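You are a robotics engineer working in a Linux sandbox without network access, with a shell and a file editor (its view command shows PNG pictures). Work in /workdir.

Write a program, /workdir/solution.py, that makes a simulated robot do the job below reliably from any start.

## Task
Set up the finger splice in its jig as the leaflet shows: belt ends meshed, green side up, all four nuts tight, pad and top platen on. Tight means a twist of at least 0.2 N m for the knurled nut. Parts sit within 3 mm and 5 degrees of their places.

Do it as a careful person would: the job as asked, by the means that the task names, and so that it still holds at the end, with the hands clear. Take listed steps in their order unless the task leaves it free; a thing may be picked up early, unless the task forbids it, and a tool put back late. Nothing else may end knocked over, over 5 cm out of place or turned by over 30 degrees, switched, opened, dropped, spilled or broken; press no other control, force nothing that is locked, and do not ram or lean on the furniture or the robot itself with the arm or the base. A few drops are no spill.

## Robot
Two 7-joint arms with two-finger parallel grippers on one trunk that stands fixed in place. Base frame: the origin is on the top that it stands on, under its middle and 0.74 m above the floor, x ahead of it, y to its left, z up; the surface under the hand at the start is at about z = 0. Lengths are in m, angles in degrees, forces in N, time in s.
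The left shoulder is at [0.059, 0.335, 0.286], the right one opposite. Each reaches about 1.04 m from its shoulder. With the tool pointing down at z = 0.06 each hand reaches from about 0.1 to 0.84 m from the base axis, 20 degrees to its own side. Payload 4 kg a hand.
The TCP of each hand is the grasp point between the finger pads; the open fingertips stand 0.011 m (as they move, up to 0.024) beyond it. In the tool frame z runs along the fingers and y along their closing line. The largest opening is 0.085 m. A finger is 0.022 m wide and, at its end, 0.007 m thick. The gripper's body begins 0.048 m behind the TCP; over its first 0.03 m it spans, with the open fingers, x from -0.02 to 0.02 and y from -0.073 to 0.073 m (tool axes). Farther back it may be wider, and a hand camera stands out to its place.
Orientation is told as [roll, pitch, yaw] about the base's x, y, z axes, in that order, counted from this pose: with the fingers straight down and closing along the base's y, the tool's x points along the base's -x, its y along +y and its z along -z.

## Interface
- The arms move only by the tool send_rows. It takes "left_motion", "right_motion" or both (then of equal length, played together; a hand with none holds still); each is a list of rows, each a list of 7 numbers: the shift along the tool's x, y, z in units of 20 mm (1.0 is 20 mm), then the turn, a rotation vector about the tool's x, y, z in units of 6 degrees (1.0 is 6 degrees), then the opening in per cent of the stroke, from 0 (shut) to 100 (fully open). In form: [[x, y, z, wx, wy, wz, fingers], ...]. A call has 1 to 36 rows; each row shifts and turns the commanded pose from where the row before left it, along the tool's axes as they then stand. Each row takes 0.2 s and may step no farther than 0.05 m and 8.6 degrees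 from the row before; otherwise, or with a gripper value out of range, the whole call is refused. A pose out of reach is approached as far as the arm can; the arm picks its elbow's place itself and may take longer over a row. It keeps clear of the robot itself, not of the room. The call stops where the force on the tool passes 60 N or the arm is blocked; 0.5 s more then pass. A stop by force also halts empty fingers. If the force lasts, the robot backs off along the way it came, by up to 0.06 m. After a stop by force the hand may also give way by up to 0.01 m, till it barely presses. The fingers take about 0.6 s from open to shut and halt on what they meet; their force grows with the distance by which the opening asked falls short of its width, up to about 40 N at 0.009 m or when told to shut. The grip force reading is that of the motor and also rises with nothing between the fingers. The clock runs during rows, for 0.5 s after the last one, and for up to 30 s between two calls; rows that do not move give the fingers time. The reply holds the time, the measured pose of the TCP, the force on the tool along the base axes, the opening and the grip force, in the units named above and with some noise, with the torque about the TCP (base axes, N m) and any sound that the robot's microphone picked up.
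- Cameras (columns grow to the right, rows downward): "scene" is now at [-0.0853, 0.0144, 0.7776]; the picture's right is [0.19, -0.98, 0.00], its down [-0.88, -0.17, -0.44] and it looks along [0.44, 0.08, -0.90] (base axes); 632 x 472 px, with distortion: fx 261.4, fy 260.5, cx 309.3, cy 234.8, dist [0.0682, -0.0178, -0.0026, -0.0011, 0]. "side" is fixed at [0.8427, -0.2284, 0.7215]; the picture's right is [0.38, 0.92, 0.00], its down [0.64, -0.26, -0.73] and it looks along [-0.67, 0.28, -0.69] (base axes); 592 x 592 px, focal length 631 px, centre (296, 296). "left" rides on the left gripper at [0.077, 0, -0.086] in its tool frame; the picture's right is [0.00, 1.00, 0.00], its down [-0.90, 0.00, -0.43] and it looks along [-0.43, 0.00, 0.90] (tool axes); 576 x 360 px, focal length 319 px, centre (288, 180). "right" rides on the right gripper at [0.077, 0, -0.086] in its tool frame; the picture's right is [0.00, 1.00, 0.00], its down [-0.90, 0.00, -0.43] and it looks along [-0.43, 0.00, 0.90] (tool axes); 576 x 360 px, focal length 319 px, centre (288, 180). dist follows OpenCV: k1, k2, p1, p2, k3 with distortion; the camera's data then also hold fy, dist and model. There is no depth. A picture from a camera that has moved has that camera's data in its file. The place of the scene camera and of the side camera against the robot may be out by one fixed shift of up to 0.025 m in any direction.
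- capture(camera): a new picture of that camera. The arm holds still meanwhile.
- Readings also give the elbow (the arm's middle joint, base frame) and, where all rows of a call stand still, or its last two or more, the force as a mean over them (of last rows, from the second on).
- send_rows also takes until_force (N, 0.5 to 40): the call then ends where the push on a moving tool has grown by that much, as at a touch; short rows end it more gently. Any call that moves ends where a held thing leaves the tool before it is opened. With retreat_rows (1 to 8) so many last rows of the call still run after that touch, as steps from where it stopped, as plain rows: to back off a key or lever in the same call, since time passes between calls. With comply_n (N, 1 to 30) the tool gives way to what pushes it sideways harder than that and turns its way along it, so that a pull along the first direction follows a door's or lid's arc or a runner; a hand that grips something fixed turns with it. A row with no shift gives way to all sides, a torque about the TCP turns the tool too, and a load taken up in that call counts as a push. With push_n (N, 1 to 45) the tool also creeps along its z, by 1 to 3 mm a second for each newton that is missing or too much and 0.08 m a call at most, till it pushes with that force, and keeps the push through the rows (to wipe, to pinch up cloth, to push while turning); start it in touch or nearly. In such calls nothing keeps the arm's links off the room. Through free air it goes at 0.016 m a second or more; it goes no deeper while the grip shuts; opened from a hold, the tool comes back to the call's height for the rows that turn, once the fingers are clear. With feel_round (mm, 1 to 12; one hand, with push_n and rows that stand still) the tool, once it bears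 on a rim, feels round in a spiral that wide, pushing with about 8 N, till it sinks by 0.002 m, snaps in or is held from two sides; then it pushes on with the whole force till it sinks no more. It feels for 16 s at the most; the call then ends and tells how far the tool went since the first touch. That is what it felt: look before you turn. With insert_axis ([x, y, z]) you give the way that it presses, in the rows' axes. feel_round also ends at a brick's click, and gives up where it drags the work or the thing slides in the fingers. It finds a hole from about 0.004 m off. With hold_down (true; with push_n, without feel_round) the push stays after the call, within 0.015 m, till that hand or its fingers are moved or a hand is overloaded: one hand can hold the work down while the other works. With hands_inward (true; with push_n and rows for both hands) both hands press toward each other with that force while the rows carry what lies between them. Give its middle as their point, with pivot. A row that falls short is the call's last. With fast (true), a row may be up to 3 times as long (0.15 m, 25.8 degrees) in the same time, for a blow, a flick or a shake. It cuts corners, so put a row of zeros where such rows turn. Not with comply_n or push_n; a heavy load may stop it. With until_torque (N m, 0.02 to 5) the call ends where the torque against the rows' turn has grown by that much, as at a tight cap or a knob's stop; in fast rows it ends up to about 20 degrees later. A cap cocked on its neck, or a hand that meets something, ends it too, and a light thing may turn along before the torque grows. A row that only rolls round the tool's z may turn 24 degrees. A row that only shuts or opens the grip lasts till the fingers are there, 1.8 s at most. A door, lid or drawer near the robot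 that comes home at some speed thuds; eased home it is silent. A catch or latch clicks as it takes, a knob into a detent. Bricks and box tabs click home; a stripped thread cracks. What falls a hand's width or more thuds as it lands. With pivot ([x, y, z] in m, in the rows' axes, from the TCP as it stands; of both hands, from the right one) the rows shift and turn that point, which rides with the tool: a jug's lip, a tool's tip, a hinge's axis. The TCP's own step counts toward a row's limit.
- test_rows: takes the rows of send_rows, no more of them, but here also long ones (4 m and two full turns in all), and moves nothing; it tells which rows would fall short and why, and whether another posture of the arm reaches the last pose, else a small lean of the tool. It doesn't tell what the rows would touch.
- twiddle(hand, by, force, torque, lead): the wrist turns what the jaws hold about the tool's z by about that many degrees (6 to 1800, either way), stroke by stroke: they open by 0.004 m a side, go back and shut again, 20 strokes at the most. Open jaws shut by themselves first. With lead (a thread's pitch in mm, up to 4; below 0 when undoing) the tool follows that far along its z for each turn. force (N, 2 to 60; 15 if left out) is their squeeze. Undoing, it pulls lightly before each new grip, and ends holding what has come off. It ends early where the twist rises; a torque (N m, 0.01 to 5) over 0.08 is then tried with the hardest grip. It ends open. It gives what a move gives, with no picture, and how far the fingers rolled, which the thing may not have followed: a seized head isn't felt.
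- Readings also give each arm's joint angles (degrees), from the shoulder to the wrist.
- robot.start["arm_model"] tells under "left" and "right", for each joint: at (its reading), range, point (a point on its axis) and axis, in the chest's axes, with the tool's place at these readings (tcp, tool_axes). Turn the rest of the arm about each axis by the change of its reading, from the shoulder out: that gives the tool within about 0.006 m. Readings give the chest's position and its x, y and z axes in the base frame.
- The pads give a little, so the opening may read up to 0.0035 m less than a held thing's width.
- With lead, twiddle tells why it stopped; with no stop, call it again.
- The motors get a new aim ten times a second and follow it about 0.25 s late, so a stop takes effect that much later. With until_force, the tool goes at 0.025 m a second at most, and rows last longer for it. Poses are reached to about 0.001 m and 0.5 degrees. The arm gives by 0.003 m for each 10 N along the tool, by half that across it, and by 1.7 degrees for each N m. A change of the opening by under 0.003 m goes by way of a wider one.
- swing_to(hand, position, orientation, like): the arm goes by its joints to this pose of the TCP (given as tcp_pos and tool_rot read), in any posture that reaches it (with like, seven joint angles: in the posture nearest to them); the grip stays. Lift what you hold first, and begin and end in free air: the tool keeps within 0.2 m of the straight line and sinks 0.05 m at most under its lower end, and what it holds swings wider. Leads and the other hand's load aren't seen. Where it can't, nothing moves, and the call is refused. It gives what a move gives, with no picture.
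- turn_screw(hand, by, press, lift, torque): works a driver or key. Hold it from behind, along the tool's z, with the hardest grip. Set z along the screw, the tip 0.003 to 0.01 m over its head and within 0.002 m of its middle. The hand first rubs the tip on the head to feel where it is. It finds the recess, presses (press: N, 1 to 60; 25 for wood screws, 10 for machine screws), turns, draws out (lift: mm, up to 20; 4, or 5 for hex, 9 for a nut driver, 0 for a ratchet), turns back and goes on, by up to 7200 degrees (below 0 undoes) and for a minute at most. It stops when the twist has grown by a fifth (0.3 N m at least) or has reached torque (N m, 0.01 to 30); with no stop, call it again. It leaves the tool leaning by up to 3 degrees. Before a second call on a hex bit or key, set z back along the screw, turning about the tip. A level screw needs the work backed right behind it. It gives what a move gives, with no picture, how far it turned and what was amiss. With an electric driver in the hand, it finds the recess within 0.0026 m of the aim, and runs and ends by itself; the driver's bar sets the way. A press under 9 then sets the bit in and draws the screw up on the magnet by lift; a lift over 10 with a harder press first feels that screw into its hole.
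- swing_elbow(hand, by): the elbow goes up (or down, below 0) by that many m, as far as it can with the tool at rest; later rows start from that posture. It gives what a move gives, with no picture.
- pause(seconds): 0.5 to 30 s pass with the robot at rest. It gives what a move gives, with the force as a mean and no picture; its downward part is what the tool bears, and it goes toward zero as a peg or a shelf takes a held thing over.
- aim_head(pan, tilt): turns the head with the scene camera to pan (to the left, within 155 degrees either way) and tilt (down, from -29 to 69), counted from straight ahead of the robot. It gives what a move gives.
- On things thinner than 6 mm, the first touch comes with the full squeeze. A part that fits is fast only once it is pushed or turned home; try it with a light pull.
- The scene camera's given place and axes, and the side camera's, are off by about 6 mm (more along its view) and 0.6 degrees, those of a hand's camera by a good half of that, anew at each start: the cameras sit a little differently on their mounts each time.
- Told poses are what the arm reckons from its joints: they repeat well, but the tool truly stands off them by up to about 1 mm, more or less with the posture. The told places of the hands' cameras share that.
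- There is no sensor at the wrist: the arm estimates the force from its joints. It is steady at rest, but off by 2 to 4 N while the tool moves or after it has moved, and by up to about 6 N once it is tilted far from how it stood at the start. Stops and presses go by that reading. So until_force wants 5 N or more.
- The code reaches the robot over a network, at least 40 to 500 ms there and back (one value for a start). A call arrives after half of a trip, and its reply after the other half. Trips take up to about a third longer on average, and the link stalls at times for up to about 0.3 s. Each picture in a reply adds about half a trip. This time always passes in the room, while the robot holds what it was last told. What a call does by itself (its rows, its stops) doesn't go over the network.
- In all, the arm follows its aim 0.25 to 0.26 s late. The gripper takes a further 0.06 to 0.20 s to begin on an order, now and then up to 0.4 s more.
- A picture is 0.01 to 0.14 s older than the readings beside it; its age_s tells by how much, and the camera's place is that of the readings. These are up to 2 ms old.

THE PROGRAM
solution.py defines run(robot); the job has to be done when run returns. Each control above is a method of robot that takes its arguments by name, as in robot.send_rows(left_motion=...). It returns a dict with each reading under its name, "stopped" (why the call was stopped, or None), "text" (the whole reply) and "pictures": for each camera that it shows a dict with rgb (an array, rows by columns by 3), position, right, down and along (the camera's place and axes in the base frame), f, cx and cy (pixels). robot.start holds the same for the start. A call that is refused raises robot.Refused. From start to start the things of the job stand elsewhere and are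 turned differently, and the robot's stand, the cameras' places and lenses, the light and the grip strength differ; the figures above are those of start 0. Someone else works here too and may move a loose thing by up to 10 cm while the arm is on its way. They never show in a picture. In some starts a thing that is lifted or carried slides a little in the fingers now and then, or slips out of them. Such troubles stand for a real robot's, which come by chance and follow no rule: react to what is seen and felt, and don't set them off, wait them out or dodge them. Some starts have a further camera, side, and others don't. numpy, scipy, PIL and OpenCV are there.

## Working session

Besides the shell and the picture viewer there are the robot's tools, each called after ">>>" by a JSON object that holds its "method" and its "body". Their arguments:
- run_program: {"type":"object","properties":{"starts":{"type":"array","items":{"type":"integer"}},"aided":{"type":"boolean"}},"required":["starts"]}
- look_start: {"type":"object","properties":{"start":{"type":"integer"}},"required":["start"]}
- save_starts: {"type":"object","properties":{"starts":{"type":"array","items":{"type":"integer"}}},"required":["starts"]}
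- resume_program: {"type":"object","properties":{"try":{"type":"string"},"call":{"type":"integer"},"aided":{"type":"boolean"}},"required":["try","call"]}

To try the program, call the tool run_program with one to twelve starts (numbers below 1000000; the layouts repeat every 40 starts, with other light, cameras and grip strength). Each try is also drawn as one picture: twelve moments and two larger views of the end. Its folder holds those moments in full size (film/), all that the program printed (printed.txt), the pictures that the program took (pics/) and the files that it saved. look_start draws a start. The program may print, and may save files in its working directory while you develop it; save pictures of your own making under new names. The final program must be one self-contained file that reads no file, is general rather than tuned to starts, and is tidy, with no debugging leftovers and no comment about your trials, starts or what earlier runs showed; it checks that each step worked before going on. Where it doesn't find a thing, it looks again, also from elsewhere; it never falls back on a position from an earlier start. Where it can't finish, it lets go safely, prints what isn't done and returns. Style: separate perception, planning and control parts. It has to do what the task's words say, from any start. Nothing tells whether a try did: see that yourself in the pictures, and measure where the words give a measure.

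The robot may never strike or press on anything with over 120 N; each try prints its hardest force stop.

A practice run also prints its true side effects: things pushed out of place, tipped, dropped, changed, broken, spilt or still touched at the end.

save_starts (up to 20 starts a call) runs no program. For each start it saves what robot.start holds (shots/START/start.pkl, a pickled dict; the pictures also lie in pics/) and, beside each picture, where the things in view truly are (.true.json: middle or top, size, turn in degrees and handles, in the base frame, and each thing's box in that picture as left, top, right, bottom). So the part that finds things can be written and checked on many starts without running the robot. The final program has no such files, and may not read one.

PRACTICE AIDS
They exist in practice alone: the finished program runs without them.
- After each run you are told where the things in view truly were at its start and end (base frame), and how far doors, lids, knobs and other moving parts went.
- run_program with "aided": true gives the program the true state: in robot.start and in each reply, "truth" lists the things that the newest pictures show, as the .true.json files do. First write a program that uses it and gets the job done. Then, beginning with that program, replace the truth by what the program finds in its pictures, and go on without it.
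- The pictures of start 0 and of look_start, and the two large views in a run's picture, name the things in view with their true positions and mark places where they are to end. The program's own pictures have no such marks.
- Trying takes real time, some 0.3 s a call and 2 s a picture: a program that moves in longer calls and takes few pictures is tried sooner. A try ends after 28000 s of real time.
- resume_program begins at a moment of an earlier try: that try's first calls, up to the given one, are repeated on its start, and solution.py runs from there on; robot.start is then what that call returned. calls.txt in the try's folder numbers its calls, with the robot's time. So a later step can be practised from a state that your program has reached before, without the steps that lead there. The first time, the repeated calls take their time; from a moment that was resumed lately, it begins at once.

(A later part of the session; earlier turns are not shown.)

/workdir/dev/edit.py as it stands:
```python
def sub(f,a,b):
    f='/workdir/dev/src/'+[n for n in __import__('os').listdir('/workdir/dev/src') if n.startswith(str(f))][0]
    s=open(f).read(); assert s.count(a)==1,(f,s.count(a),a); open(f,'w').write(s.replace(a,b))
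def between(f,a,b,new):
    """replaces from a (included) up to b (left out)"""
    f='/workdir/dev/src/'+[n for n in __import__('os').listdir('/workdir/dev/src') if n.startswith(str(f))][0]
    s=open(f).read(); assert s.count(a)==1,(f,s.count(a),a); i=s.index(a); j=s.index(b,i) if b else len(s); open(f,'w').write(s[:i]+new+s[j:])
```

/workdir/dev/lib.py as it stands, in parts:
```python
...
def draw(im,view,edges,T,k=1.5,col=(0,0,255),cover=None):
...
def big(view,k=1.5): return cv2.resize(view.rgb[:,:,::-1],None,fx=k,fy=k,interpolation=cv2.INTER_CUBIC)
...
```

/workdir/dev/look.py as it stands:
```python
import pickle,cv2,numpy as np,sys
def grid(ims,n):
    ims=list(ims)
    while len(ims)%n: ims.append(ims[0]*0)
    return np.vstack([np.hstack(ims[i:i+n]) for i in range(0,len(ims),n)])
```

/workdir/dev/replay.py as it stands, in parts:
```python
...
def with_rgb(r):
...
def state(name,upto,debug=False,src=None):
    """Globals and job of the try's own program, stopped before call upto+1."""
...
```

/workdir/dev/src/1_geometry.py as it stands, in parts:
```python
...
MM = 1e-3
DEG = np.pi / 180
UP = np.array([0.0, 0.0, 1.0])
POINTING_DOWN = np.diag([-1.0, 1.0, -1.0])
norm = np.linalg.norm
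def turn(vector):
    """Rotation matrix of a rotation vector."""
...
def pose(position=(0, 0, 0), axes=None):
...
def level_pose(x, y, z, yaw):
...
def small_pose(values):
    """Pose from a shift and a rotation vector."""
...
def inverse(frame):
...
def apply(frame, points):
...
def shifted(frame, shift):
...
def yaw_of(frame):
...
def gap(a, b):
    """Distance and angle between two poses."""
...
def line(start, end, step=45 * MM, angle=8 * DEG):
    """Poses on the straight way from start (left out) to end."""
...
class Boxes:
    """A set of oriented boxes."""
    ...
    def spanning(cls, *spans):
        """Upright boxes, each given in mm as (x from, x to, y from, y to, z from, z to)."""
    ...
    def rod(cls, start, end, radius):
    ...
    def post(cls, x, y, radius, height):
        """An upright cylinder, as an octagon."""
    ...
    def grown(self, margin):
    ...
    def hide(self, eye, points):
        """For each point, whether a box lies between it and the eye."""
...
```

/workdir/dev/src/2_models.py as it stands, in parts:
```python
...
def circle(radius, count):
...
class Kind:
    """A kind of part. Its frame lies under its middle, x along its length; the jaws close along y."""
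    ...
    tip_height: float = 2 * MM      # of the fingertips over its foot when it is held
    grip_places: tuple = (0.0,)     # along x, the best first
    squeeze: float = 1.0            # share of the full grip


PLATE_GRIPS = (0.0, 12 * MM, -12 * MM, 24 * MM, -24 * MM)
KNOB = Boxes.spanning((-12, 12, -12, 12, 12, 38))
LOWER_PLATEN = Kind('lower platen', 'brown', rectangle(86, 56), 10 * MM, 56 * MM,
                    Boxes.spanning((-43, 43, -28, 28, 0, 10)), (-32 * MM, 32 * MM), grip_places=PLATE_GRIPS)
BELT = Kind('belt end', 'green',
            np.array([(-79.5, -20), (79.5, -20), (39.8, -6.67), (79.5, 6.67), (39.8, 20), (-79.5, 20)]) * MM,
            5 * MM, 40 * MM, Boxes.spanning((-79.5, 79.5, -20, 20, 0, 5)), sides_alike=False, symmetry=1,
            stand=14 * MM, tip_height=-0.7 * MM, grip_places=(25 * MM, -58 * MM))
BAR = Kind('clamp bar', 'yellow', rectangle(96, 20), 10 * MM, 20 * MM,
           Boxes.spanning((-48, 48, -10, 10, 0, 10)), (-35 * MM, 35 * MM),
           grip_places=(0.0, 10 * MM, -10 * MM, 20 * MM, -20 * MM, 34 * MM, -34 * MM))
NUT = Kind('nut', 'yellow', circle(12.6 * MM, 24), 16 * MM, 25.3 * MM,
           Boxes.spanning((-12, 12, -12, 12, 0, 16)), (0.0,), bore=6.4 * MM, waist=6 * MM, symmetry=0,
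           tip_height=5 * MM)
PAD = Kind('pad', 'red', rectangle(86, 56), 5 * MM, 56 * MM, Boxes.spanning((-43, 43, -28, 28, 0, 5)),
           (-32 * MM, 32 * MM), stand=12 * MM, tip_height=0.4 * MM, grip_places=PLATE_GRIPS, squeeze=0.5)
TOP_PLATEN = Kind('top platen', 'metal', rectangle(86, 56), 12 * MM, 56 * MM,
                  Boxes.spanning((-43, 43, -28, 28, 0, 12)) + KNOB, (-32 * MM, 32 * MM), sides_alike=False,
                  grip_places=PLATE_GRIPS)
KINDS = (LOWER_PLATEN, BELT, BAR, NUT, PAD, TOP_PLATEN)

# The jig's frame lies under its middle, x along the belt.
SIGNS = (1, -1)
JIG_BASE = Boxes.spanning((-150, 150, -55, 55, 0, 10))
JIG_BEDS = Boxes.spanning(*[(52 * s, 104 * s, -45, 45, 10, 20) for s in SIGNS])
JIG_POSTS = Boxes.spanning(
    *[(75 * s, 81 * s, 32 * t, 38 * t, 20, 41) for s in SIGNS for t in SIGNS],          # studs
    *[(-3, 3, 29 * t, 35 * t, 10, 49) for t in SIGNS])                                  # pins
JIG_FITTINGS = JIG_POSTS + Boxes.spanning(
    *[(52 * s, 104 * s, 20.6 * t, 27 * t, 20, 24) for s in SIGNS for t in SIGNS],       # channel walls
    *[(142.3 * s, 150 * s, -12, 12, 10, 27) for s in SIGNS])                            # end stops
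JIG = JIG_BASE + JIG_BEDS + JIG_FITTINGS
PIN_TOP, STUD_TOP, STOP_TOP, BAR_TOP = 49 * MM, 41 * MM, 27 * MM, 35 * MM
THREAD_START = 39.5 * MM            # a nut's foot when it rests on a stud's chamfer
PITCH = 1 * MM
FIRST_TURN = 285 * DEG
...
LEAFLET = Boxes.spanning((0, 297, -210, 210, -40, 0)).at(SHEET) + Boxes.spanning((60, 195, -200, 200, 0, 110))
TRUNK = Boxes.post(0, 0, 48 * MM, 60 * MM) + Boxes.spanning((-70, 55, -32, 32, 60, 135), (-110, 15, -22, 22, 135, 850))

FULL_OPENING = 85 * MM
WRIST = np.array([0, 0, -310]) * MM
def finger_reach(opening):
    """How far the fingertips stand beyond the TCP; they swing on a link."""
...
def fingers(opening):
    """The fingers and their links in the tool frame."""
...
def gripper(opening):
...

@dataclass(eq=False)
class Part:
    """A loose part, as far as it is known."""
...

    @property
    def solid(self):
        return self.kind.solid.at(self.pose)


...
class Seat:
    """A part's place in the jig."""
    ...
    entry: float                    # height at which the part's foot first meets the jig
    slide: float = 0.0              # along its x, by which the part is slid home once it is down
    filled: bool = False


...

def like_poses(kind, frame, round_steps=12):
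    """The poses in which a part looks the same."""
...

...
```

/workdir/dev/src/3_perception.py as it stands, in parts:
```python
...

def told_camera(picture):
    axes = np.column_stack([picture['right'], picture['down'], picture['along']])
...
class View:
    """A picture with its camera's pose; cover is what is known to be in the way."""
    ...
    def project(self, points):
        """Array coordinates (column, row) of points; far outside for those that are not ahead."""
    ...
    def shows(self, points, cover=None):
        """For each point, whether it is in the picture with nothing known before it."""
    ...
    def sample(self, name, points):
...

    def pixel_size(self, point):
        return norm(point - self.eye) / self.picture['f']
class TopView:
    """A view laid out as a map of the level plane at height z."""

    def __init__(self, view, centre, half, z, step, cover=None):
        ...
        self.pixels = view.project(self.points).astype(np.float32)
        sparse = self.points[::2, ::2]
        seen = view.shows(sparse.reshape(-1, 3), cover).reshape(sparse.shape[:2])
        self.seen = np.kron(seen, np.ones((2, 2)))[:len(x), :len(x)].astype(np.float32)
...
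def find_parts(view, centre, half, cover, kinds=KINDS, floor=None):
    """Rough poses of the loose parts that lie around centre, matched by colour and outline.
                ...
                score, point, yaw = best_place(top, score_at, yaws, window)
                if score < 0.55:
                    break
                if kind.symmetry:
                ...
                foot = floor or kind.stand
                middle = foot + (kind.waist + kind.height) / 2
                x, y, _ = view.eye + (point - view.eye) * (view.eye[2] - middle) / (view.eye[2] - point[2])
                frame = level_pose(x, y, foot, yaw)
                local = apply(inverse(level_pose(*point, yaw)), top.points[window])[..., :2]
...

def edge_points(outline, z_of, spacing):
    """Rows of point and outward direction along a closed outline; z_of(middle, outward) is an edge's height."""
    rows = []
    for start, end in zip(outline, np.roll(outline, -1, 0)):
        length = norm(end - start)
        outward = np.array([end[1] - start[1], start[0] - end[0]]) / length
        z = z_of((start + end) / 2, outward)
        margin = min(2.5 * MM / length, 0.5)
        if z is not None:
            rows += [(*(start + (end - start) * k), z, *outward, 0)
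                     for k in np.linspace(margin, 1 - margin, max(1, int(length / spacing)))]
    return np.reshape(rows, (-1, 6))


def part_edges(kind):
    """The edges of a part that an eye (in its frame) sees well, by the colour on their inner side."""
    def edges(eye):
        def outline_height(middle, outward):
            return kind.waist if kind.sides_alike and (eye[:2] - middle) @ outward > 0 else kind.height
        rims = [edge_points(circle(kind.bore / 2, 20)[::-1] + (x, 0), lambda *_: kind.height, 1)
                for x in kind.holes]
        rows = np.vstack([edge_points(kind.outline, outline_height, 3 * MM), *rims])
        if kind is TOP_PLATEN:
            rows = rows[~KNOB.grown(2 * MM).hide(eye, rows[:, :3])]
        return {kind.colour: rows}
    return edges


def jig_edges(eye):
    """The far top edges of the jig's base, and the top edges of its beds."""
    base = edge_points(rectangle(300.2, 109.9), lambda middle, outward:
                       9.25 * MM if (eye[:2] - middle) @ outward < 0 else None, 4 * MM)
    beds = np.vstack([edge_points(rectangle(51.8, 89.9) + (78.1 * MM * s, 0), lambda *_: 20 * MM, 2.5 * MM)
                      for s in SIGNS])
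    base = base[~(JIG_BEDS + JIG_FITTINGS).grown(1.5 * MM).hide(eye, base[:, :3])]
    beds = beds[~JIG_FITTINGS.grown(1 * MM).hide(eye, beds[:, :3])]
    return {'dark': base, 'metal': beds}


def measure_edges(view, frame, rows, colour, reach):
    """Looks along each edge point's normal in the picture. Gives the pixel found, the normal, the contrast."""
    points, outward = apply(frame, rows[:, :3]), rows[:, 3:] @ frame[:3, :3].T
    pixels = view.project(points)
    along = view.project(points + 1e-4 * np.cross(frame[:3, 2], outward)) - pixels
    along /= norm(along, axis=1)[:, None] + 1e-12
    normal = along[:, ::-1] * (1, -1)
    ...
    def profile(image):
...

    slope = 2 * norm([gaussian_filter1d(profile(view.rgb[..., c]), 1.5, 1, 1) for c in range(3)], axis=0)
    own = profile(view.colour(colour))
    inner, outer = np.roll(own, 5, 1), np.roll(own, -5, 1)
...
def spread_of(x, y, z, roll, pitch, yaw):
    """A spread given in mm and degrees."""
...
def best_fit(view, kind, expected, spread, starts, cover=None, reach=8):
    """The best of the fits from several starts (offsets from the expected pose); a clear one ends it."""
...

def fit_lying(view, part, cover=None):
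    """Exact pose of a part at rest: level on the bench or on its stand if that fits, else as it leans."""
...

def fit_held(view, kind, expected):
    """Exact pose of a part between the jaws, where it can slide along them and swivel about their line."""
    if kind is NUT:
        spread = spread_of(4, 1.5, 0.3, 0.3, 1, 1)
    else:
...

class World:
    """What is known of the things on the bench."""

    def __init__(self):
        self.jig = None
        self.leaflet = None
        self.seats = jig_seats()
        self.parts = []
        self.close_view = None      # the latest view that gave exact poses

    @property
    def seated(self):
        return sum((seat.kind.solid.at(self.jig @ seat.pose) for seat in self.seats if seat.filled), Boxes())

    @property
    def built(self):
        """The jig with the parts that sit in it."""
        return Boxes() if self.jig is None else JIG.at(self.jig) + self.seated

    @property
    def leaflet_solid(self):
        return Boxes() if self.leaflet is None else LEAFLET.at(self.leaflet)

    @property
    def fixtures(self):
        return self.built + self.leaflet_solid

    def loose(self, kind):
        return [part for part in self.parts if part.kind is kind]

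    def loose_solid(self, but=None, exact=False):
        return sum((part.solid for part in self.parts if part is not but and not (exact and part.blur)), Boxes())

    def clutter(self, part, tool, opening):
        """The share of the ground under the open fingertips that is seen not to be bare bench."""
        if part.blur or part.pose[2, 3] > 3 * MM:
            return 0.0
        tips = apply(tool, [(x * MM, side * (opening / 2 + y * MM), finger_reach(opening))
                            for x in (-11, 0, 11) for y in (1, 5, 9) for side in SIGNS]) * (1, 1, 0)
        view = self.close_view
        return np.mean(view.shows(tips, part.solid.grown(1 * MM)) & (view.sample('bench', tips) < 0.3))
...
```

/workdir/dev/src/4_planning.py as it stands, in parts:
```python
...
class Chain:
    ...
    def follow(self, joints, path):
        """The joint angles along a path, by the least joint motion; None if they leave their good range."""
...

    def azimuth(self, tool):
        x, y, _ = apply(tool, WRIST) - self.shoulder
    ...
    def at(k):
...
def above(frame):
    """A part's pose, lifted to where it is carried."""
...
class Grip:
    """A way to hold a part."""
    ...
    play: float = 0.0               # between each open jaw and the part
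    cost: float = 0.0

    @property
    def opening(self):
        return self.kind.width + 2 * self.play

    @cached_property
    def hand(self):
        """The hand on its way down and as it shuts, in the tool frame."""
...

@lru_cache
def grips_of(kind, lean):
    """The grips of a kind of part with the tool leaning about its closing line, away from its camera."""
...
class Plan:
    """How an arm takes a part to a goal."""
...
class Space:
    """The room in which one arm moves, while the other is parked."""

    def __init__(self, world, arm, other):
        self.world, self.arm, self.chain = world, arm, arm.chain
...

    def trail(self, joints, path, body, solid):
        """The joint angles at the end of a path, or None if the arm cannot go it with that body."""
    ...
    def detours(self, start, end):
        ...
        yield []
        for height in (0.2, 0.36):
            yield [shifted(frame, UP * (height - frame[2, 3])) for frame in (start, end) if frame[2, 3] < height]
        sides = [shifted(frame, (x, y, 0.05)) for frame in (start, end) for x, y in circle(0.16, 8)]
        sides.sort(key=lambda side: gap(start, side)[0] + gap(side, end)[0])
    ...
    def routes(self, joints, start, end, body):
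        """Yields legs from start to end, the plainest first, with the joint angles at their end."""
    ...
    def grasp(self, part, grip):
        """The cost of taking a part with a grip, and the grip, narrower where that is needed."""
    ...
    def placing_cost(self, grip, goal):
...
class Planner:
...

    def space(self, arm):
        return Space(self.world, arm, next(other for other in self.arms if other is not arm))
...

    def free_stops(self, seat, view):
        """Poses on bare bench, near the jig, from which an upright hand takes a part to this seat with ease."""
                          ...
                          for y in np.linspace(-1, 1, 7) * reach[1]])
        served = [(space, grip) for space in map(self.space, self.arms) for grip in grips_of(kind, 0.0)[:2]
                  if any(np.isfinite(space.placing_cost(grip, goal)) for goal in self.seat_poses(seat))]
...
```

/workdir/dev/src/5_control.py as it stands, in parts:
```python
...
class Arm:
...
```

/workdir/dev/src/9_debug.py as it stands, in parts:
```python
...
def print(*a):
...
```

```bash
cd /workdir/dev; cp -r src src_012; python3 - <<'E'
from edit import *
# ---------------------------------------------------------------- models
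between(2,"    grip_places: tuple = (0.0,)","\n\nPLATE_GRIPS",'''    grip_places: tuple = (0.0,)     # along x, the best first
    spare_places: tuple = ()        # further ones, with which the fingers do not fit into the jig
    squeeze: float = 1.0            # share of the full grip
    tip: float = 0.0                # angle by which a nut has toppled about y
''')
between(2,"BELT = Kind(","BAR = Kind(",'''BELT = Kind('belt end', 'green',
            np.array([(-79.5, -20), (79.5, -20), (39.8, -6.67), (79.5, 6.67), (39.8, 20), (-79.5, 20)]) * MM,
            5 * MM, 40 * MM, Boxes.spanning((-79.5, 79.5, -20, 20, 0, 5)), waist=1.5 * MM, symmetry=1,
            stand=14 * MM, tip_height=-0.7 * MM, grip_places=(25 * MM,),
            spare_places=(0.0, 15 * MM, -20 * MM, -40 * MM, -60 * MM))
''')
between(2,"NUT = Kind(","PAD = Kind(",'''NUT = Kind('nut', 'yellow', circle(12.6 * MM, 24), 16 * MM, 25.3 * MM,
           Boxes.spanning((-12, 12, -12, 12, 0, 16)), bore=6.4 * MM, waist=6 * MM, symmetry=0, tip_height=5 * MM)
''')
sub(2,'''KINDS = (LOWER_PLATEN, BELT, BAR, NUT, PAD, TOP_PLATEN)
''','''KINDS = (LOWER_PLATEN, BELT, BAR, NUT, PAD, TOP_PLATEN)

# A nut that has fallen may rest on its hub and rim, on its side or on its head.
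NUT_HUB, NUT_HEAD = np.array([(7, 0, 6), (12.5, 6, 16)]) * MM       # radius, from z, to z
NUT_LEANING, NUT_ON_SIDE, NUT_ON_HEAD = (replace(NUT, tip=tip * DEG, symmetry=int(tip < 180), waist=0.0,
                                                 height=height * MM) for tip, height in ((46, 25), (90, 25), (180, 16)))
NUTS = (NUT, NUT_LEANING, NUT_ON_SIDE, NUT_ON_HEAD)


def nut_at_rest(kind):
    """The pose of the nut itself in its kind's frame, which is level and lies under the middle of its head."""
    tipped = pose(axes=turn((0, kind.tip, 0)))
    corners = [(radius, 0, z) for radius, *heights in (NUT_HUB, NUT_HEAD) for z in heights]
    return shifted(tipped, (-NUT_HEAD[1:].mean() * np.sin(kind.tip), 0, -apply(tipped, corners)[:, 2].min()))

''')
between(2,"    slide: float = 0.0 ","def like_poses",'''    way_in: tuple = ()              # poses that it passes on its way in, in the seat's frame
    filled: bool = False
    done: bool = False


def nose_down(back):
    """A belt end that is tilted about the tips of its teeth, and drawn back."""
    tips = pose((BELT.outline[:, 0].max(), 0, 0))
    return shifted(tips @ pose(axes=turn((0, 4 * DEG, 0))) @ inverse(tips), (-back, 0, 0.8 * MM))


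def jig_seats():
    """All seats, in the leaflet's order. The second belt end slides its teeth between those of the first."""
    across = 90 * DEG
    return [Seat(LOWER_PLATEN, level_pose(0, 0, 10 * MM, across), PIN_TOP),
            Seat(BELT, level_pose(60.3 * MM, 0, 20 * MM, np.pi), CHANNEL_TOP, (nose_down(0),)),
            Seat(BELT, level_pose(-60 * MM, 0, 20 * MM, 0), STOP_TOP, (nose_down(5 * MM), nose_down(0))),
            *[Seat(BAR, level_pose(78 * MM * s, 0, 25 * MM, across), STUD_TOP) for s in SIGNS],
            *[Seat(NUT, level_pose(78 * MM * s, 35 * MM * t, BAR_TOP, 0), STUD_TOP)
              for s in SIGNS for t in SIGNS],
            Seat(PAD, level_pose(0, 0, 25 * MM, across), PIN_TOP),
            Seat(TOP_PLATEN, level_pose(0, 0, 30 * MM, across), PIN_TOP)]


''')
sub(2,"PIN_TOP, STUD_TOP, STOP_TOP, BAR_TOP = 49 * MM, 41 * MM, 27 * MM, 35 * MM",
"PIN_TOP, STUD_TOP, BAR_TOP, STOP_TOP, CHANNEL_TOP = np.array([49, 41, 35, 27, 24]) * MM\nJIG_LEVELS = tuple(np.array([10, 20, 25, 35]) * MM)     # on which a part that falls may come to lie")

# ---------------------------------------------------------------- perception
sub(3,'''def told_camera(''','''# Mixes of red, green and blue in which a part's outline shows best; all three by themselves if not listed.
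EDGE_CHANNELS = {'green': np.array([(-0.8, 1.6, -0.8)])}


def told_camera(''')
sub(3,'''    """A view laid out as a map of the level plane at height z."""''','''    """A view laid out as a map of the level plane at height z; what shows the cover counts as not seen."""''')
sub(3,'''        sparse = self.points[::2, ::2]
''','''        sparse = view.at_height(self.points[::2, ::2], 0)
''')
sub(3,'''    def pixel_size(self, point):''','''    def at_height(self, points, z):
        """Where the lines of sight through points meet the level plane at z."""
        return self.eye + (points - self.eye) * (self.eye[2] - z) / (self.eye[2] - points[..., 2:])

    def pixel_size(self, point):''')
sub(3,'''                if score < 0.55:
                    break''','''                if score < 0.58 - 1.4 * view.pixel_size(point) / np.ptp(kind.outline[:, 0]):
                    break''')
sub(3,'''                middle = foot + (kind.waist + kind.height) / 2
                x, y, _ = view.eye + (point - view.eye) * (view.eye[2] - middle) / (view.eye[2] - point[2])
''','''                x, y, _ = view.at_height(point, foot + (kind.waist + kind.height) / 2)
''')
between(3,"def edge_points(","def jig_edges(",'''def edge_points(outline, z_of, spacing):
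    """Rows of point, outward direction and tangent along a closed outline.

    z_of(middle, outward) gives an edge's height, or None to leave it out.
    """
    rows = []
    for start, end in zip(outline, np.roll(outline, -1, 0)):
        length = norm(end - start)
        along = (end - start) / length
        outward = np.array([along[1], -along[0]])
        z = z_of((start + end) / 2, outward)
        margin = min(2.5 * MM / length, 0.5)
        if z is not None:
            rows += [(*(start + (end - start) * k), z, *outward, 0, *along, 0)
                     for k in np.linspace(margin, 1 - margin, max(1, int(length / spacing)))]
    return np.reshape(rows, (-1, 9))


def flat_edges(kind, eye):
    def outline_height(middle, outward):
        return kind.waist if kind.sides_alike and (eye[:2] - middle) @ outward > 0 else kind.height

    rims = [edge_points(circle(kind.bore / 2, 20)[::-1] + (x, 0), lambda *_: kind.height, 1) for x in kind.holes]
    rows = np.vstack([edge_points(kind.outline, outline_height, 3 * MM), *rims])
    return rows[~KNOB.grown(2 * MM).hide(eye, rows[:, :3])] if kind is TOP_PLATEN else rows


def nut_edges(eye):
    """A nut's outline, and the rim of its bore where that faces the eye."""
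    outward = np.column_stack([circle(1, 24), np.zeros(24)])
    around = np.cross(UP, outward)
    groups = []
    for (radius, low, high), other in itertools.permutations((NUT_HUB, NUT_HEAD)):
        facing = outward @ eye > radius
        rows = [np.hstack([radius * outward + z * UP, outward + end * UP, around])[facing != (end * (eye[2] - z) > 0)]
                for z, end in ((low, -1), (high, 1))]
        if norm(eye[:2]) > 0.7 * abs(eye[2]):
            angles = np.arctan2(eye[1], eye[0]) + np.arccos(radius / norm(eye[:2])) * np.array(SIGNS)
            rows += [(radius * np.cos(a), radius * np.sin(a), z, np.cos(a), np.sin(a), 0, *UP)
                     for a in angles for z in np.arange(low + 2 * MM, high - 1 * MM, 2 * MM)]
        rows = np.vstack(rows)
        other = Boxes.post(0, 0, other[0], other[2] - other[1]).at(pose(other[1] * UP))
        groups.append(rows[~other.hide(eye, 2 * rows[:, :3] - eye)])
    for z, end in ((0, -1), (NUT.height, 1)):
        if end * (eye[2] - z) > 0.4 * norm(eye[:2]):
            groups.append(np.hstack([NUT.bore / 2 * outward + z * UP, -outward, around]))
    return np.vstack(groups)


def part_edges(kind):
    """The edges of a part that an eye (in its frame) sees well, by the colour on their inner side."""
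    def edges(eye):
        if kind not in NUTS:
            return {kind.colour: flat_edges(kind, eye)}
        rest = nut_at_rest(kind)
        rows = nut_edges(apply(inverse(rest), eye)).reshape(-1, 3, 3) @ rest[:3, :3].T
        rows[:, 0] += rest[:3, 3]
        return {kind.colour: rows.reshape(-1, 9)}
    return edges


''')
sub(3,'''    points, outward = apply(frame, rows[:, :3]), rows[:, 3:] @ frame[:3, :3].T
    pixels = view.project(points)
    along = view.project(points + 1e-4 * np.cross(frame[:3, 2], outward)) - pixels
''','''    points, outward = apply(frame, rows[:, :3]), rows[:, 3:6] @ frame[:3, :3].T
    pixels = view.project(points)
    along = view.project(points + 1e-4 * rows[:, 6:] @ frame[:3, :3].T) - pixels
''')
sub(3,'''    slope = 2 * norm([gaussian_filter1d(profile(view.rgb[..., c]), 1.5, 1, 1) for c in range(3)], axis=0)
''','''    channels = np.dstack([profile(view.rgb[..., c]) for c in range(3)]) @ EDGE_CHANNELS.get(colour, np.eye(3)).T
    slope = 2 * norm(gaussian_filter1d(channels, 1.5, 1, 1), axis=2)
''')
between(3,"def fit_lying(","def fit_held(",'''def fit_lying(view, part, cover=None, floors=()):
    """A part at rest with its exact pose, or None: level on some floor if that fits, else as it leans."""
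    middle = apply(part.pose, UP * (part.kind.waist + part.kind.height) / 2)
    floors = {0.0, part.kind.stand, part.pose[2, 3], *floors}

    def level_fits(kind, yaws):
        for floor in floors:
            x, y, _ = view.at_height(middle, floor + (kind.waist + kind.height) / 2)
            yield kind, best_fit(view, kind, level_pose(x, y, floor, yaw_of(part.pose)),
                                 spread_of(10, 10, 0.1, 0.1, 0.1, 200 if kind.tip else 10),
                                 [level_pose(0, 0, 0, yaw * DEG) for yaw in yaws], cover)

    def merit(option):
        kind, fit = option
        return fit.good * (fit.share - 0.05 * (kind.tip > 0))

    kinds = (NUT, NUT_ON_HEAD) if part.kind in NUTS else (part.kind,)
    kind, fit = max((option for kind in kinds for option in level_fits(kind, [0])), key=merit)
    if kind in NUTS and merit((kind, fit)) < 0.8:
        toppled = (option for kind in (NUT_LEANING, NUT_ON_SIDE) for option in level_fits(kind, range(-165, 180, 30)))
        kind, fit = max([(kind, fit), *toppled], key=merit)
    if fit.share < 0.85:
        leans = [pose()] + [small_pose(spread_of(0, 0, 4, *angles, 0))
                            for angles in ((12, 0), (-12, 0), (0, 10), (0, -10))]
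        leaning = best_fit(view, kind, fit.pose, spread_of(10, 10, 15, 20, 20, 10), leans, cover, 10)
        fit = leaning if leaning.share > fit.share + 0.12 else fit
    return Part(kind, fit.pose) if fit.good else None


''')
sub(3,"    if kind is NUT:\n        spread = spread_of(4, 1.5, 0.3","    if kind in NUTS:\n        spread = spread_of(4, 1.5, 0.3")
E
python3 - <<'E'
from lib import *
import replay
G,job,R=replay.state('012_start0',243); arm=job.arms[0]
def view_at(n):
    tool=None
    for c,k,r in R.rec[:n]:
        if isinstance(r,dict) and 'left_tcp_pos' in r: last=r
    arm.read(last); p=replay.with_rgb(R.rec[n][2])['pictures']['left']
    return View(p,arm.tool@arm.mount,arm.tint,fingers(arm.width).grown(2*MM).at(arm.tool))
ims=[]
for n,xy in ((228,(.334,.396)),(233,(.334,.396)),(244,(.338,.358)),(380,(.338,.358))):
    v=view_at(n); t=time.time(); p=fit_lying(v,Part(NUT,level_pose(*xy,0,0))); print(n,p.kind.tip/DEG,p.pose[:3,3]*1000,time.time()-t)
    for k in NUTS: print('   ',k.tip/DEG,best_fit(v,k,level_pose(*p.pose[:2,3],0,0),spread_of(10,10,.1,.1,.1,200),[level_pose(0,0,0,y*DEG) for y in range(0,360,30)]).share)
    im=big(v,6); draw(im,v,part_edges(p.kind),p.pose,6); c,r=(v.project(p.pose[:3,3]+8*MM*UP)*6).astype(int); ims.append(im[r-250:r+250,c-230:c+230])
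cv2.imwrite('/tmp/a.png',np.hstack(ims))
E
```

```text
Trying again: the lower platen slipped out of the right hand.
DEV: does not lie true
Trying again: the nut slipped out of the left hand.
replay ends at 244: capture
228 0.0 [334.46 395.86  -0.  ] 0.05382251739501953
    0.0 0.9375
    46.0 0.7916666666666666
    90.0 0.7
    180.0 0.6041666666666666
233 0.0 [334.49 396.03  -0.  ] 0.05486750602722168
    0.0 0.9583333333333334
    46.0 0.575
    90.0 0.5483870967741935
    180.0 0.5416666666666666
244 180.0 [337.02 357.23   0.  ] 0.05375385284423828
    0.0 0.5833333333333334
    46.0 0.6229508196721312
    90.0 0.7045454545454546
    180.0 0.9583333333333334
380 180.0 [336.84 357.51   0.  ] 0.0549015998840332
    0.0 0.3958333333333333
    46.0 0.4583333333333333
    90.0 0.41935483870967744
    180.0 0.875
```

View /tmp/a.png

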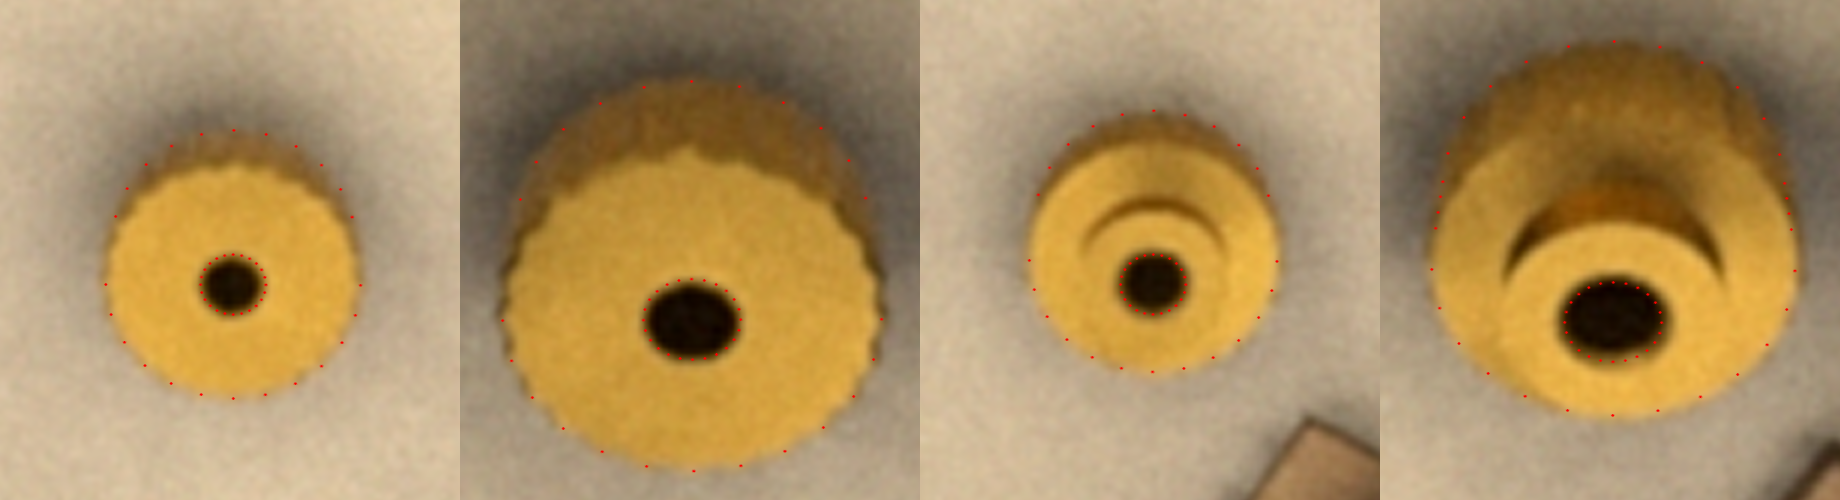

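```bash
cd /workdir/dev; python3 - <<'E'
from edit import *
sub(3,'''    for z, end in ((0, -1), (NUT.height, 1)):
        if end * (eye[2] - z) > 0.4 * norm(eye[:2]):
            groups.append(np.hstack([NUT.bore / 2 * outward + z * UP, -outward, around]))''',
'''    for z, end, bore in ((0, -1, 7.2 * MM), (NUT.height, 1, NUT.bore)):
        if end * (eye[2] - z) > 0.4 * norm(eye[:2]):
            groups.append(np.hstack([bore / 2 * outward + z * UP, -outward, around]))''')
between(3,"class World:",None,'''class World:
    """What is known of the things on the bench."""

    def __init__(self):
        self.jig = None
        self.leaflet = None
        self.seats = jig_seats()
        self.parts = []
        self.close_view = None      # the latest view that gave exact poses
        self.mislaid = None         # the kind of part that may have fallen on the jig

    def seated(self, colour=None):
        return sum((seat.kind.solid.at(self.jig @ seat.pose) for seat in self.seats
                    if seat.filled and colour in (None, seat.kind.colour)), Boxes())

    @property
    def built(self):
        """The jig with the parts that sit in it."""
        return Boxes() if self.jig is None else JIG.at(self.jig) + self.seated()

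    @property
    def leaflet_solid(self):
        return Boxes() if self.leaflet is None else LEAFLET.at(self.leaflet)

    @property
    def fixtures(self):
        return self.built + self.leaflet_solid

    def over_jig(self, frame, margin=0.0):
        return (abs((inverse(self.jig) @ frame)[:2, 3]) < JIG_BASE.half[0, :2] + margin).all()

    def loose(self, kind):
        return [part for part in self.parts if part.kind.name == kind.name]

    def missing(self, kind):
        """Whether fewer parts of a kind are known than are still needed."""
        return len(self.loose(kind)) < sum(seat.kind is kind and not seat.filled for seat in self.seats)

    def next_parts(self, kind):
        """The parts of a kind to choose from: one that is in the way on the jig comes first."""
        parts = self.loose(kind)
        return [part for part in parts if self.over_jig(part.pose)] or parts

    def loose_solid(self, but=None, exact=False):
        return sum((part.solid for part in self.parts if part is not but and not (exact and part.blur)), Boxes())

    def clutter(self, part, tool, opening):
        """The share of the ground under the open fingertips that is seen not to be bare bench."""
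        if part.blur or part.pose[2, 3] > 3 * MM:
            return 0.0
        tips = apply(tool, [(x * MM, side * (opening / 2 + y * MM), finger_reach(opening))
                            for x in (-11, 0, 11) for y in (1, 5, 9) for side in SIGNS]) * (1, 1, 0)
        view = self.close_view
        return np.mean(view.shows(tips, part.solid.grown(1 * MM)) & (view.sample('bench', tips) < 0.3))

    def exact(self, view, part, others):
        """A part with its exact pose, if a view from close by shows it; else None."""
        if not self.over_jig(part.pose, 20 * MM):
            return fit_lying(view, part, others + self.fixtures)
        cover = others + JIG_POSTS.at(self.jig) + self.seated(part.kind.colour).grown(-0.5 * MM)
        return fit_lying(view, part, cover, JIG_LEVELS)

    def on_jig(self, view):
        """Rough poses of the mislaid parts that a view from close by shows on the jig."""
        kind, centre = self.mislaid, self.jig[:3, 3]
        if kind is None or view.pixel_size(centre) > 1 * MM:
            return []
        found = find_parts(view, centre, 0.22, self.seated(kind.colour).grown(1 * MM), [kind], 18 * MM)
        return [part for part in found if self.over_jig(part.pose, 20 * MM)]

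    def note(self, view, centre, half):
        """Takes in the loose parts that a view shows around centre."""
        def same(a, b):
            return a.kind.name == b.kind.name and gap(a.pose, b.pose)[0] < 15 * MM + a.blur + b.blur

        def in_sight(part):
            place = part.pose[:3, 3] + UP * part.kind.height
            corners = place + np.column_stack([circle(15 * MM + part.blur, 6), np.zeros(6)])
            return (abs(place[:2] - centre[:2]).max() < half - 30 * MM and view.shows(corners, self.fixtures).all()
                    and 4 * view.pixel_size(place) < max(1.2 * part.blur, 3.5 * MM))

        kinds = [kind for kind in KINDS if any(seat.kind is kind and not seat.filled for seat in self.seats)]
        rough = self.on_jig(view)
        rough += [part for part in find_parts(view, centre, half, self.fixtures, kinds)
                  if not any(same(part, other) for other in rough)]
        found = []
        for part in rough:
            if part.blur < 3.5 * MM:
                exact = self.exact(view, part, sum((other.solid for other in rough if other is not part), Boxes()))
                if exact:
                    self.close_view = view
                part = exact or replace(part, blur=6 * MM)
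            found.append(part)
        kept = [old for old in self.parts if not in_sight(old)
                and not any(same(old, new) and new.blur <= old.blur for new in found)]
        self.parts = kept + [new for new in found if not any(same(old, new) for old in kept)]

    def check(self, view, part):
        """Takes in a close look at a part. Gives the exactly known parts of its kind around there."""
        def near():
            return [other for other in self.loose(part.kind)
                    if not other.blur and gap(other.pose, part.pose)[0] < 30 * MM + part.blur]

        self.parts.remove(part)
        self.note(view, part.pose[:3, 3], 0.17)
        if not near() and not part.blur:
            self.parts += filter(None, [self.exact(view, part, self.loose_solid(exact=True))])
            self.close_view = view
        return near()


''')

# ---------------------------------------------------------------- planning
between(4,"    cost: float = 0.0\n","    @property\n    def opening",'''    cost: float = 0.0
    righted: 'Grip' = None          # what this grip is to a toppled nut, once that is turned up

    @property
    def placing(self):
        return self.righted or self

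''')
between(4,"@lru_cache\ndef grips_of","@dataclass(eq=False)\nclass Plan:",'''def leaning_tool(lean):
    """The axes of the tool leaning about its closing line, away from its camera."""
    return turn((0, lean, 0)) @ POINTING_DOWN


@lru_cache
def grips_of(kind, lean, places):
    axes = leaning_tool(lean)
    corner = np.array([HALF_FINGER * (1 - lean / (45 * DEG)), 0, kind.tip_height])
    tool = pose(corner + axes @ (HALF_FINGER, 0, -finger_reach(kind.width)), axes)
    yaws = np.arange(0, 360, 180 if kind.symmetry else 15) * DEG
    return [Grip(kind, level_pose(place, 0, 0, yaw) @ tool, 7 * MM, 4 * lean + 0.25 * rank)
            for rank, place in enumerate(places) for yaw in yaws]


@lru_cache
def righting_grips(kind):
    """Grips with which a toppled nut is taken, turned up by a quarter turn at most, and set down."""
    righted = NUT_ON_SIDE if kind is NUT_ON_HEAD else NUT
    change = nut_at_rest(righted) @ inverse(nut_at_rest(kind))
    head = apply(nut_at_rest(kind), NUT_HEAD[1:].mean() * UP)
    reach = finger_reach(kind.width)
    corners = [(HALF_FINGER * s, 0, reach) for s in SIGNS]
    grips = []
    for lean, facing in itertools.product(np.arange(-40, 61, 10) * DEG, SIGNS):
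        last_lean = lean - facing * (kind.tip - righted.tip)
        if -41 * DEG < last_lean < 61 * DEG:
            axes = np.diag([facing, facing, 1]) @ leaning_tool(lean)
            holds = (pose(head - axes @ (x * MM, 0, reach - depth * MM), axes)
                     for depth in range(8, -3, -1) for x in (0, 2, -2, 4, -4))
            hold = next(hold for hold in holds
                        if min(apply(frame, corners)[:, 2].min() for frame in (hold, change @ hold)) > 0.6 * MM)
            cost = abs(lean + last_lean - 25 * DEG) + 0.3 * (lean > last_lean)
            grips += [Grip(kind, spin @ hold, 7 * MM, cost, Grip(righted, change @ hold))
                      for spin in like_poses(kind, pose())]
    return grips


def seating_grips(kind):
    """The grips with which a part may go into the jig. A nut has to be held upright, to be turned."""
    leans = [0] if kind in NUTS else range(0, 41, 10)
    return [] if kind.tip else [grip for lean in leans for grip in grips_of(kind, lean * DEG, kind.grip_places)]


def fetching_grips(kind):
    """The grips with which a part may be moved on the bench."""
    if kind.tip:
        return righting_grips(kind)
    return [grip for lean in range(0, 61, 10) for grip in grips_of(kind, lean * DEG, kind.grip_places + kind.spare_places)]


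''')
sub(2,"FULL_OPENING = 85 * MM","FULL_OPENING, HALF_FINGER = 85 * MM, 11 * MM")
between(4,"    def __init__(self, world, arm, other):","    def trail(",'''    def __init__(self, world, arm, other, slack):
        self.world, self.arm, self.chain = world, arm, arm.chain
        far_arm = other.chain
        self.leaflet = world.leaflet_solid.grown(4 * MM - slack)
        robot = (TRUNK + self.chain.column + far_arm.column + gripper(FULL_OPENING).at(far_arm.parked)
                 + Boxes.rod(far_arm.shoulder + 0.1 * UP, apply(far_arm.parked, WRIST), 0.05))
        upright = self.leaflet + robot.grown(4 * MM - slack)
        built = world.built.grown(-1 * MM - slack / 4)
        self.solid = upright + built
        self.wide = upright.grown(14 * MM) + built

''')
sub(4,'''        for height in (0.2, 0.36):
            yield [shifted(frame, UP * (height - frame[2, 3])) for frame in (start, end) if frame[2, 3] < height]
''','''        for height in (0.2, 0.36):
            yield [self.chain.raised(frame, height) for frame in (start, end) if frame[2, 3] < height]
''')
sub(4,'''    def azimuth(self, tool):''','''    def raised(self, tool, height):
        """A tool pose lifted to a height, and drawn in as far as it must be to stay in reach."""
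        tool = shifted(tool, UP * max(0.0, height - tool[2, 3]))
        *outward, rise = apply(tool, WRIST) - self.shoulder
        share = min(1.0, np.sqrt((self.far - 0.04) ** 2 - rise ** 2) / norm(outward))
        return shifted(tool, np.append(outward, 0) * (share - 1))

    def azimuth(self, tool):''')
between(4,"    def space(self, arm):","    def free_stops(",'''    def space(self, arm, slack=0.0):
        """The arm's room. What was planned with none has some slack left when it comes to be done."""
        return Space(self.world, arm, next(other for other in self.arms if other is not arm), slack)

    def choices(self, arms, parts, grips, goals):
        """The cheapest ways to take one of the parts, as (space, part, grip)."""
        choices = []
        for space, part in itertools.product(map(self.space, arms), parts):
            for grip in grips(part.kind):
                cost, grip = space.grasp(part, grip)
                if np.isfinite(cost):
                    cost += min(space.placing_cost(grip.placing, goal) for goal in goals[::1 + len(goals) // 12])
                    cost += 2 * sum(max(np.divide(gap(part.pose @ grip.hold, failure), (6 * MM, 20 * DEG))) < 1
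                                    for failure in self.failures)
                    choices.append((cost, space, part, grip))
        choices.sort(key=lambda choice: choice[0])
        return [choice[1:] for choice in choices[:30] if np.isfinite(choice[0])]

    def plans(self, arms, parts, grips, goals, seated):
        """Yields plans that take one of the parts to one of the goals, the best first."""
        for space, part, grip in self.choices(arms, parts, grips, goals) if goals else ():
            arm, hover = space.arm, above(part.pose) @ grip.hold
            dip = line(hover, part.pose @ grip.hold) + line(part.pose @ grip.hold, hover)
            body = gripper(max(grip.opening, arm.width))
            for legs, joints in itertools.islice(space.routes(arm.joints, arm.tool, hover, body), 2):
                lifted = arm.chain.follow(joints, dip)
                carry = lifted and space.carry(lifted[-1], hover, grip.placing, goals)
                if carry:
                    goal, onward, down = carry
                    yield Plan(arm, part, grip, goal, seated, legs, sum(legs + [dip] + onward + [down], []))
                    break

    def seat_poses(self, seat):
        return like_poses(seat.kind, self.world.jig @ seat.pose)

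    def direct_plans(self, arms, parts, seat):
        """Plans that take a part straight to its seat."""
        return self.plans(arms, parts, seating_grips, self.seat_poses(seat), True)

    def fetch_plans(self, arms, parts, seat, view):
        """Plans that move a part to a stop on the bench, from where it can be taken to its seat."""
        return self.plans(arms, parts, fetching_grips, self.free_stops(seat, view), False)

''')
sub(4,"for grip in grips_of(kind, 0.0)[:2]","for grip in seating_grips(kind)[:2]")
E
grep -n "world.seated\|\.seated\b" src/*.py
```

```text
src/3_perception.py:496:        return Boxes() if self.jig is None else JIG.at(self.jig) + self.seated()
src/3_perception.py:537:        cover = others + JIG_POSTS.at(self.jig) + self.seated(part.kind.colour).grown(-0.5 * MM)
src/3_perception.py:545:        found = find_parts(view, centre, 0.22, self.seated(kind.colour).grown(1 * MM), [kind], 18 * MM)
src/6_job.py:143:        fit = fit_jig(view, world.jig, (world.seated + part_solid).grown(2 * MM), reach=5)
src/6_job.py:289:        cover = JIG_POSTS.at(jig).grown(1.5 * MM) + self.world.seated.grown(-0.5 * MM)
src/6_job.py:298:        if not plan.seated:
src/9_debug.py:58:_trace(Job, 'plan_now', None, lambda p, s, seat: ('none',) if p is None else (p.arm.side, 'seat' if p.seated else 'FETCH', _show(p.part.pose), 'lean', round(slope_of(p.grip.hold) / DEG), 'play', p.grip.play, 'at', (p.grip.hold[:3, 3] * 1000).round(), 'legs', len(p.approach), (p.arm.joints / DEG).round()))
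```

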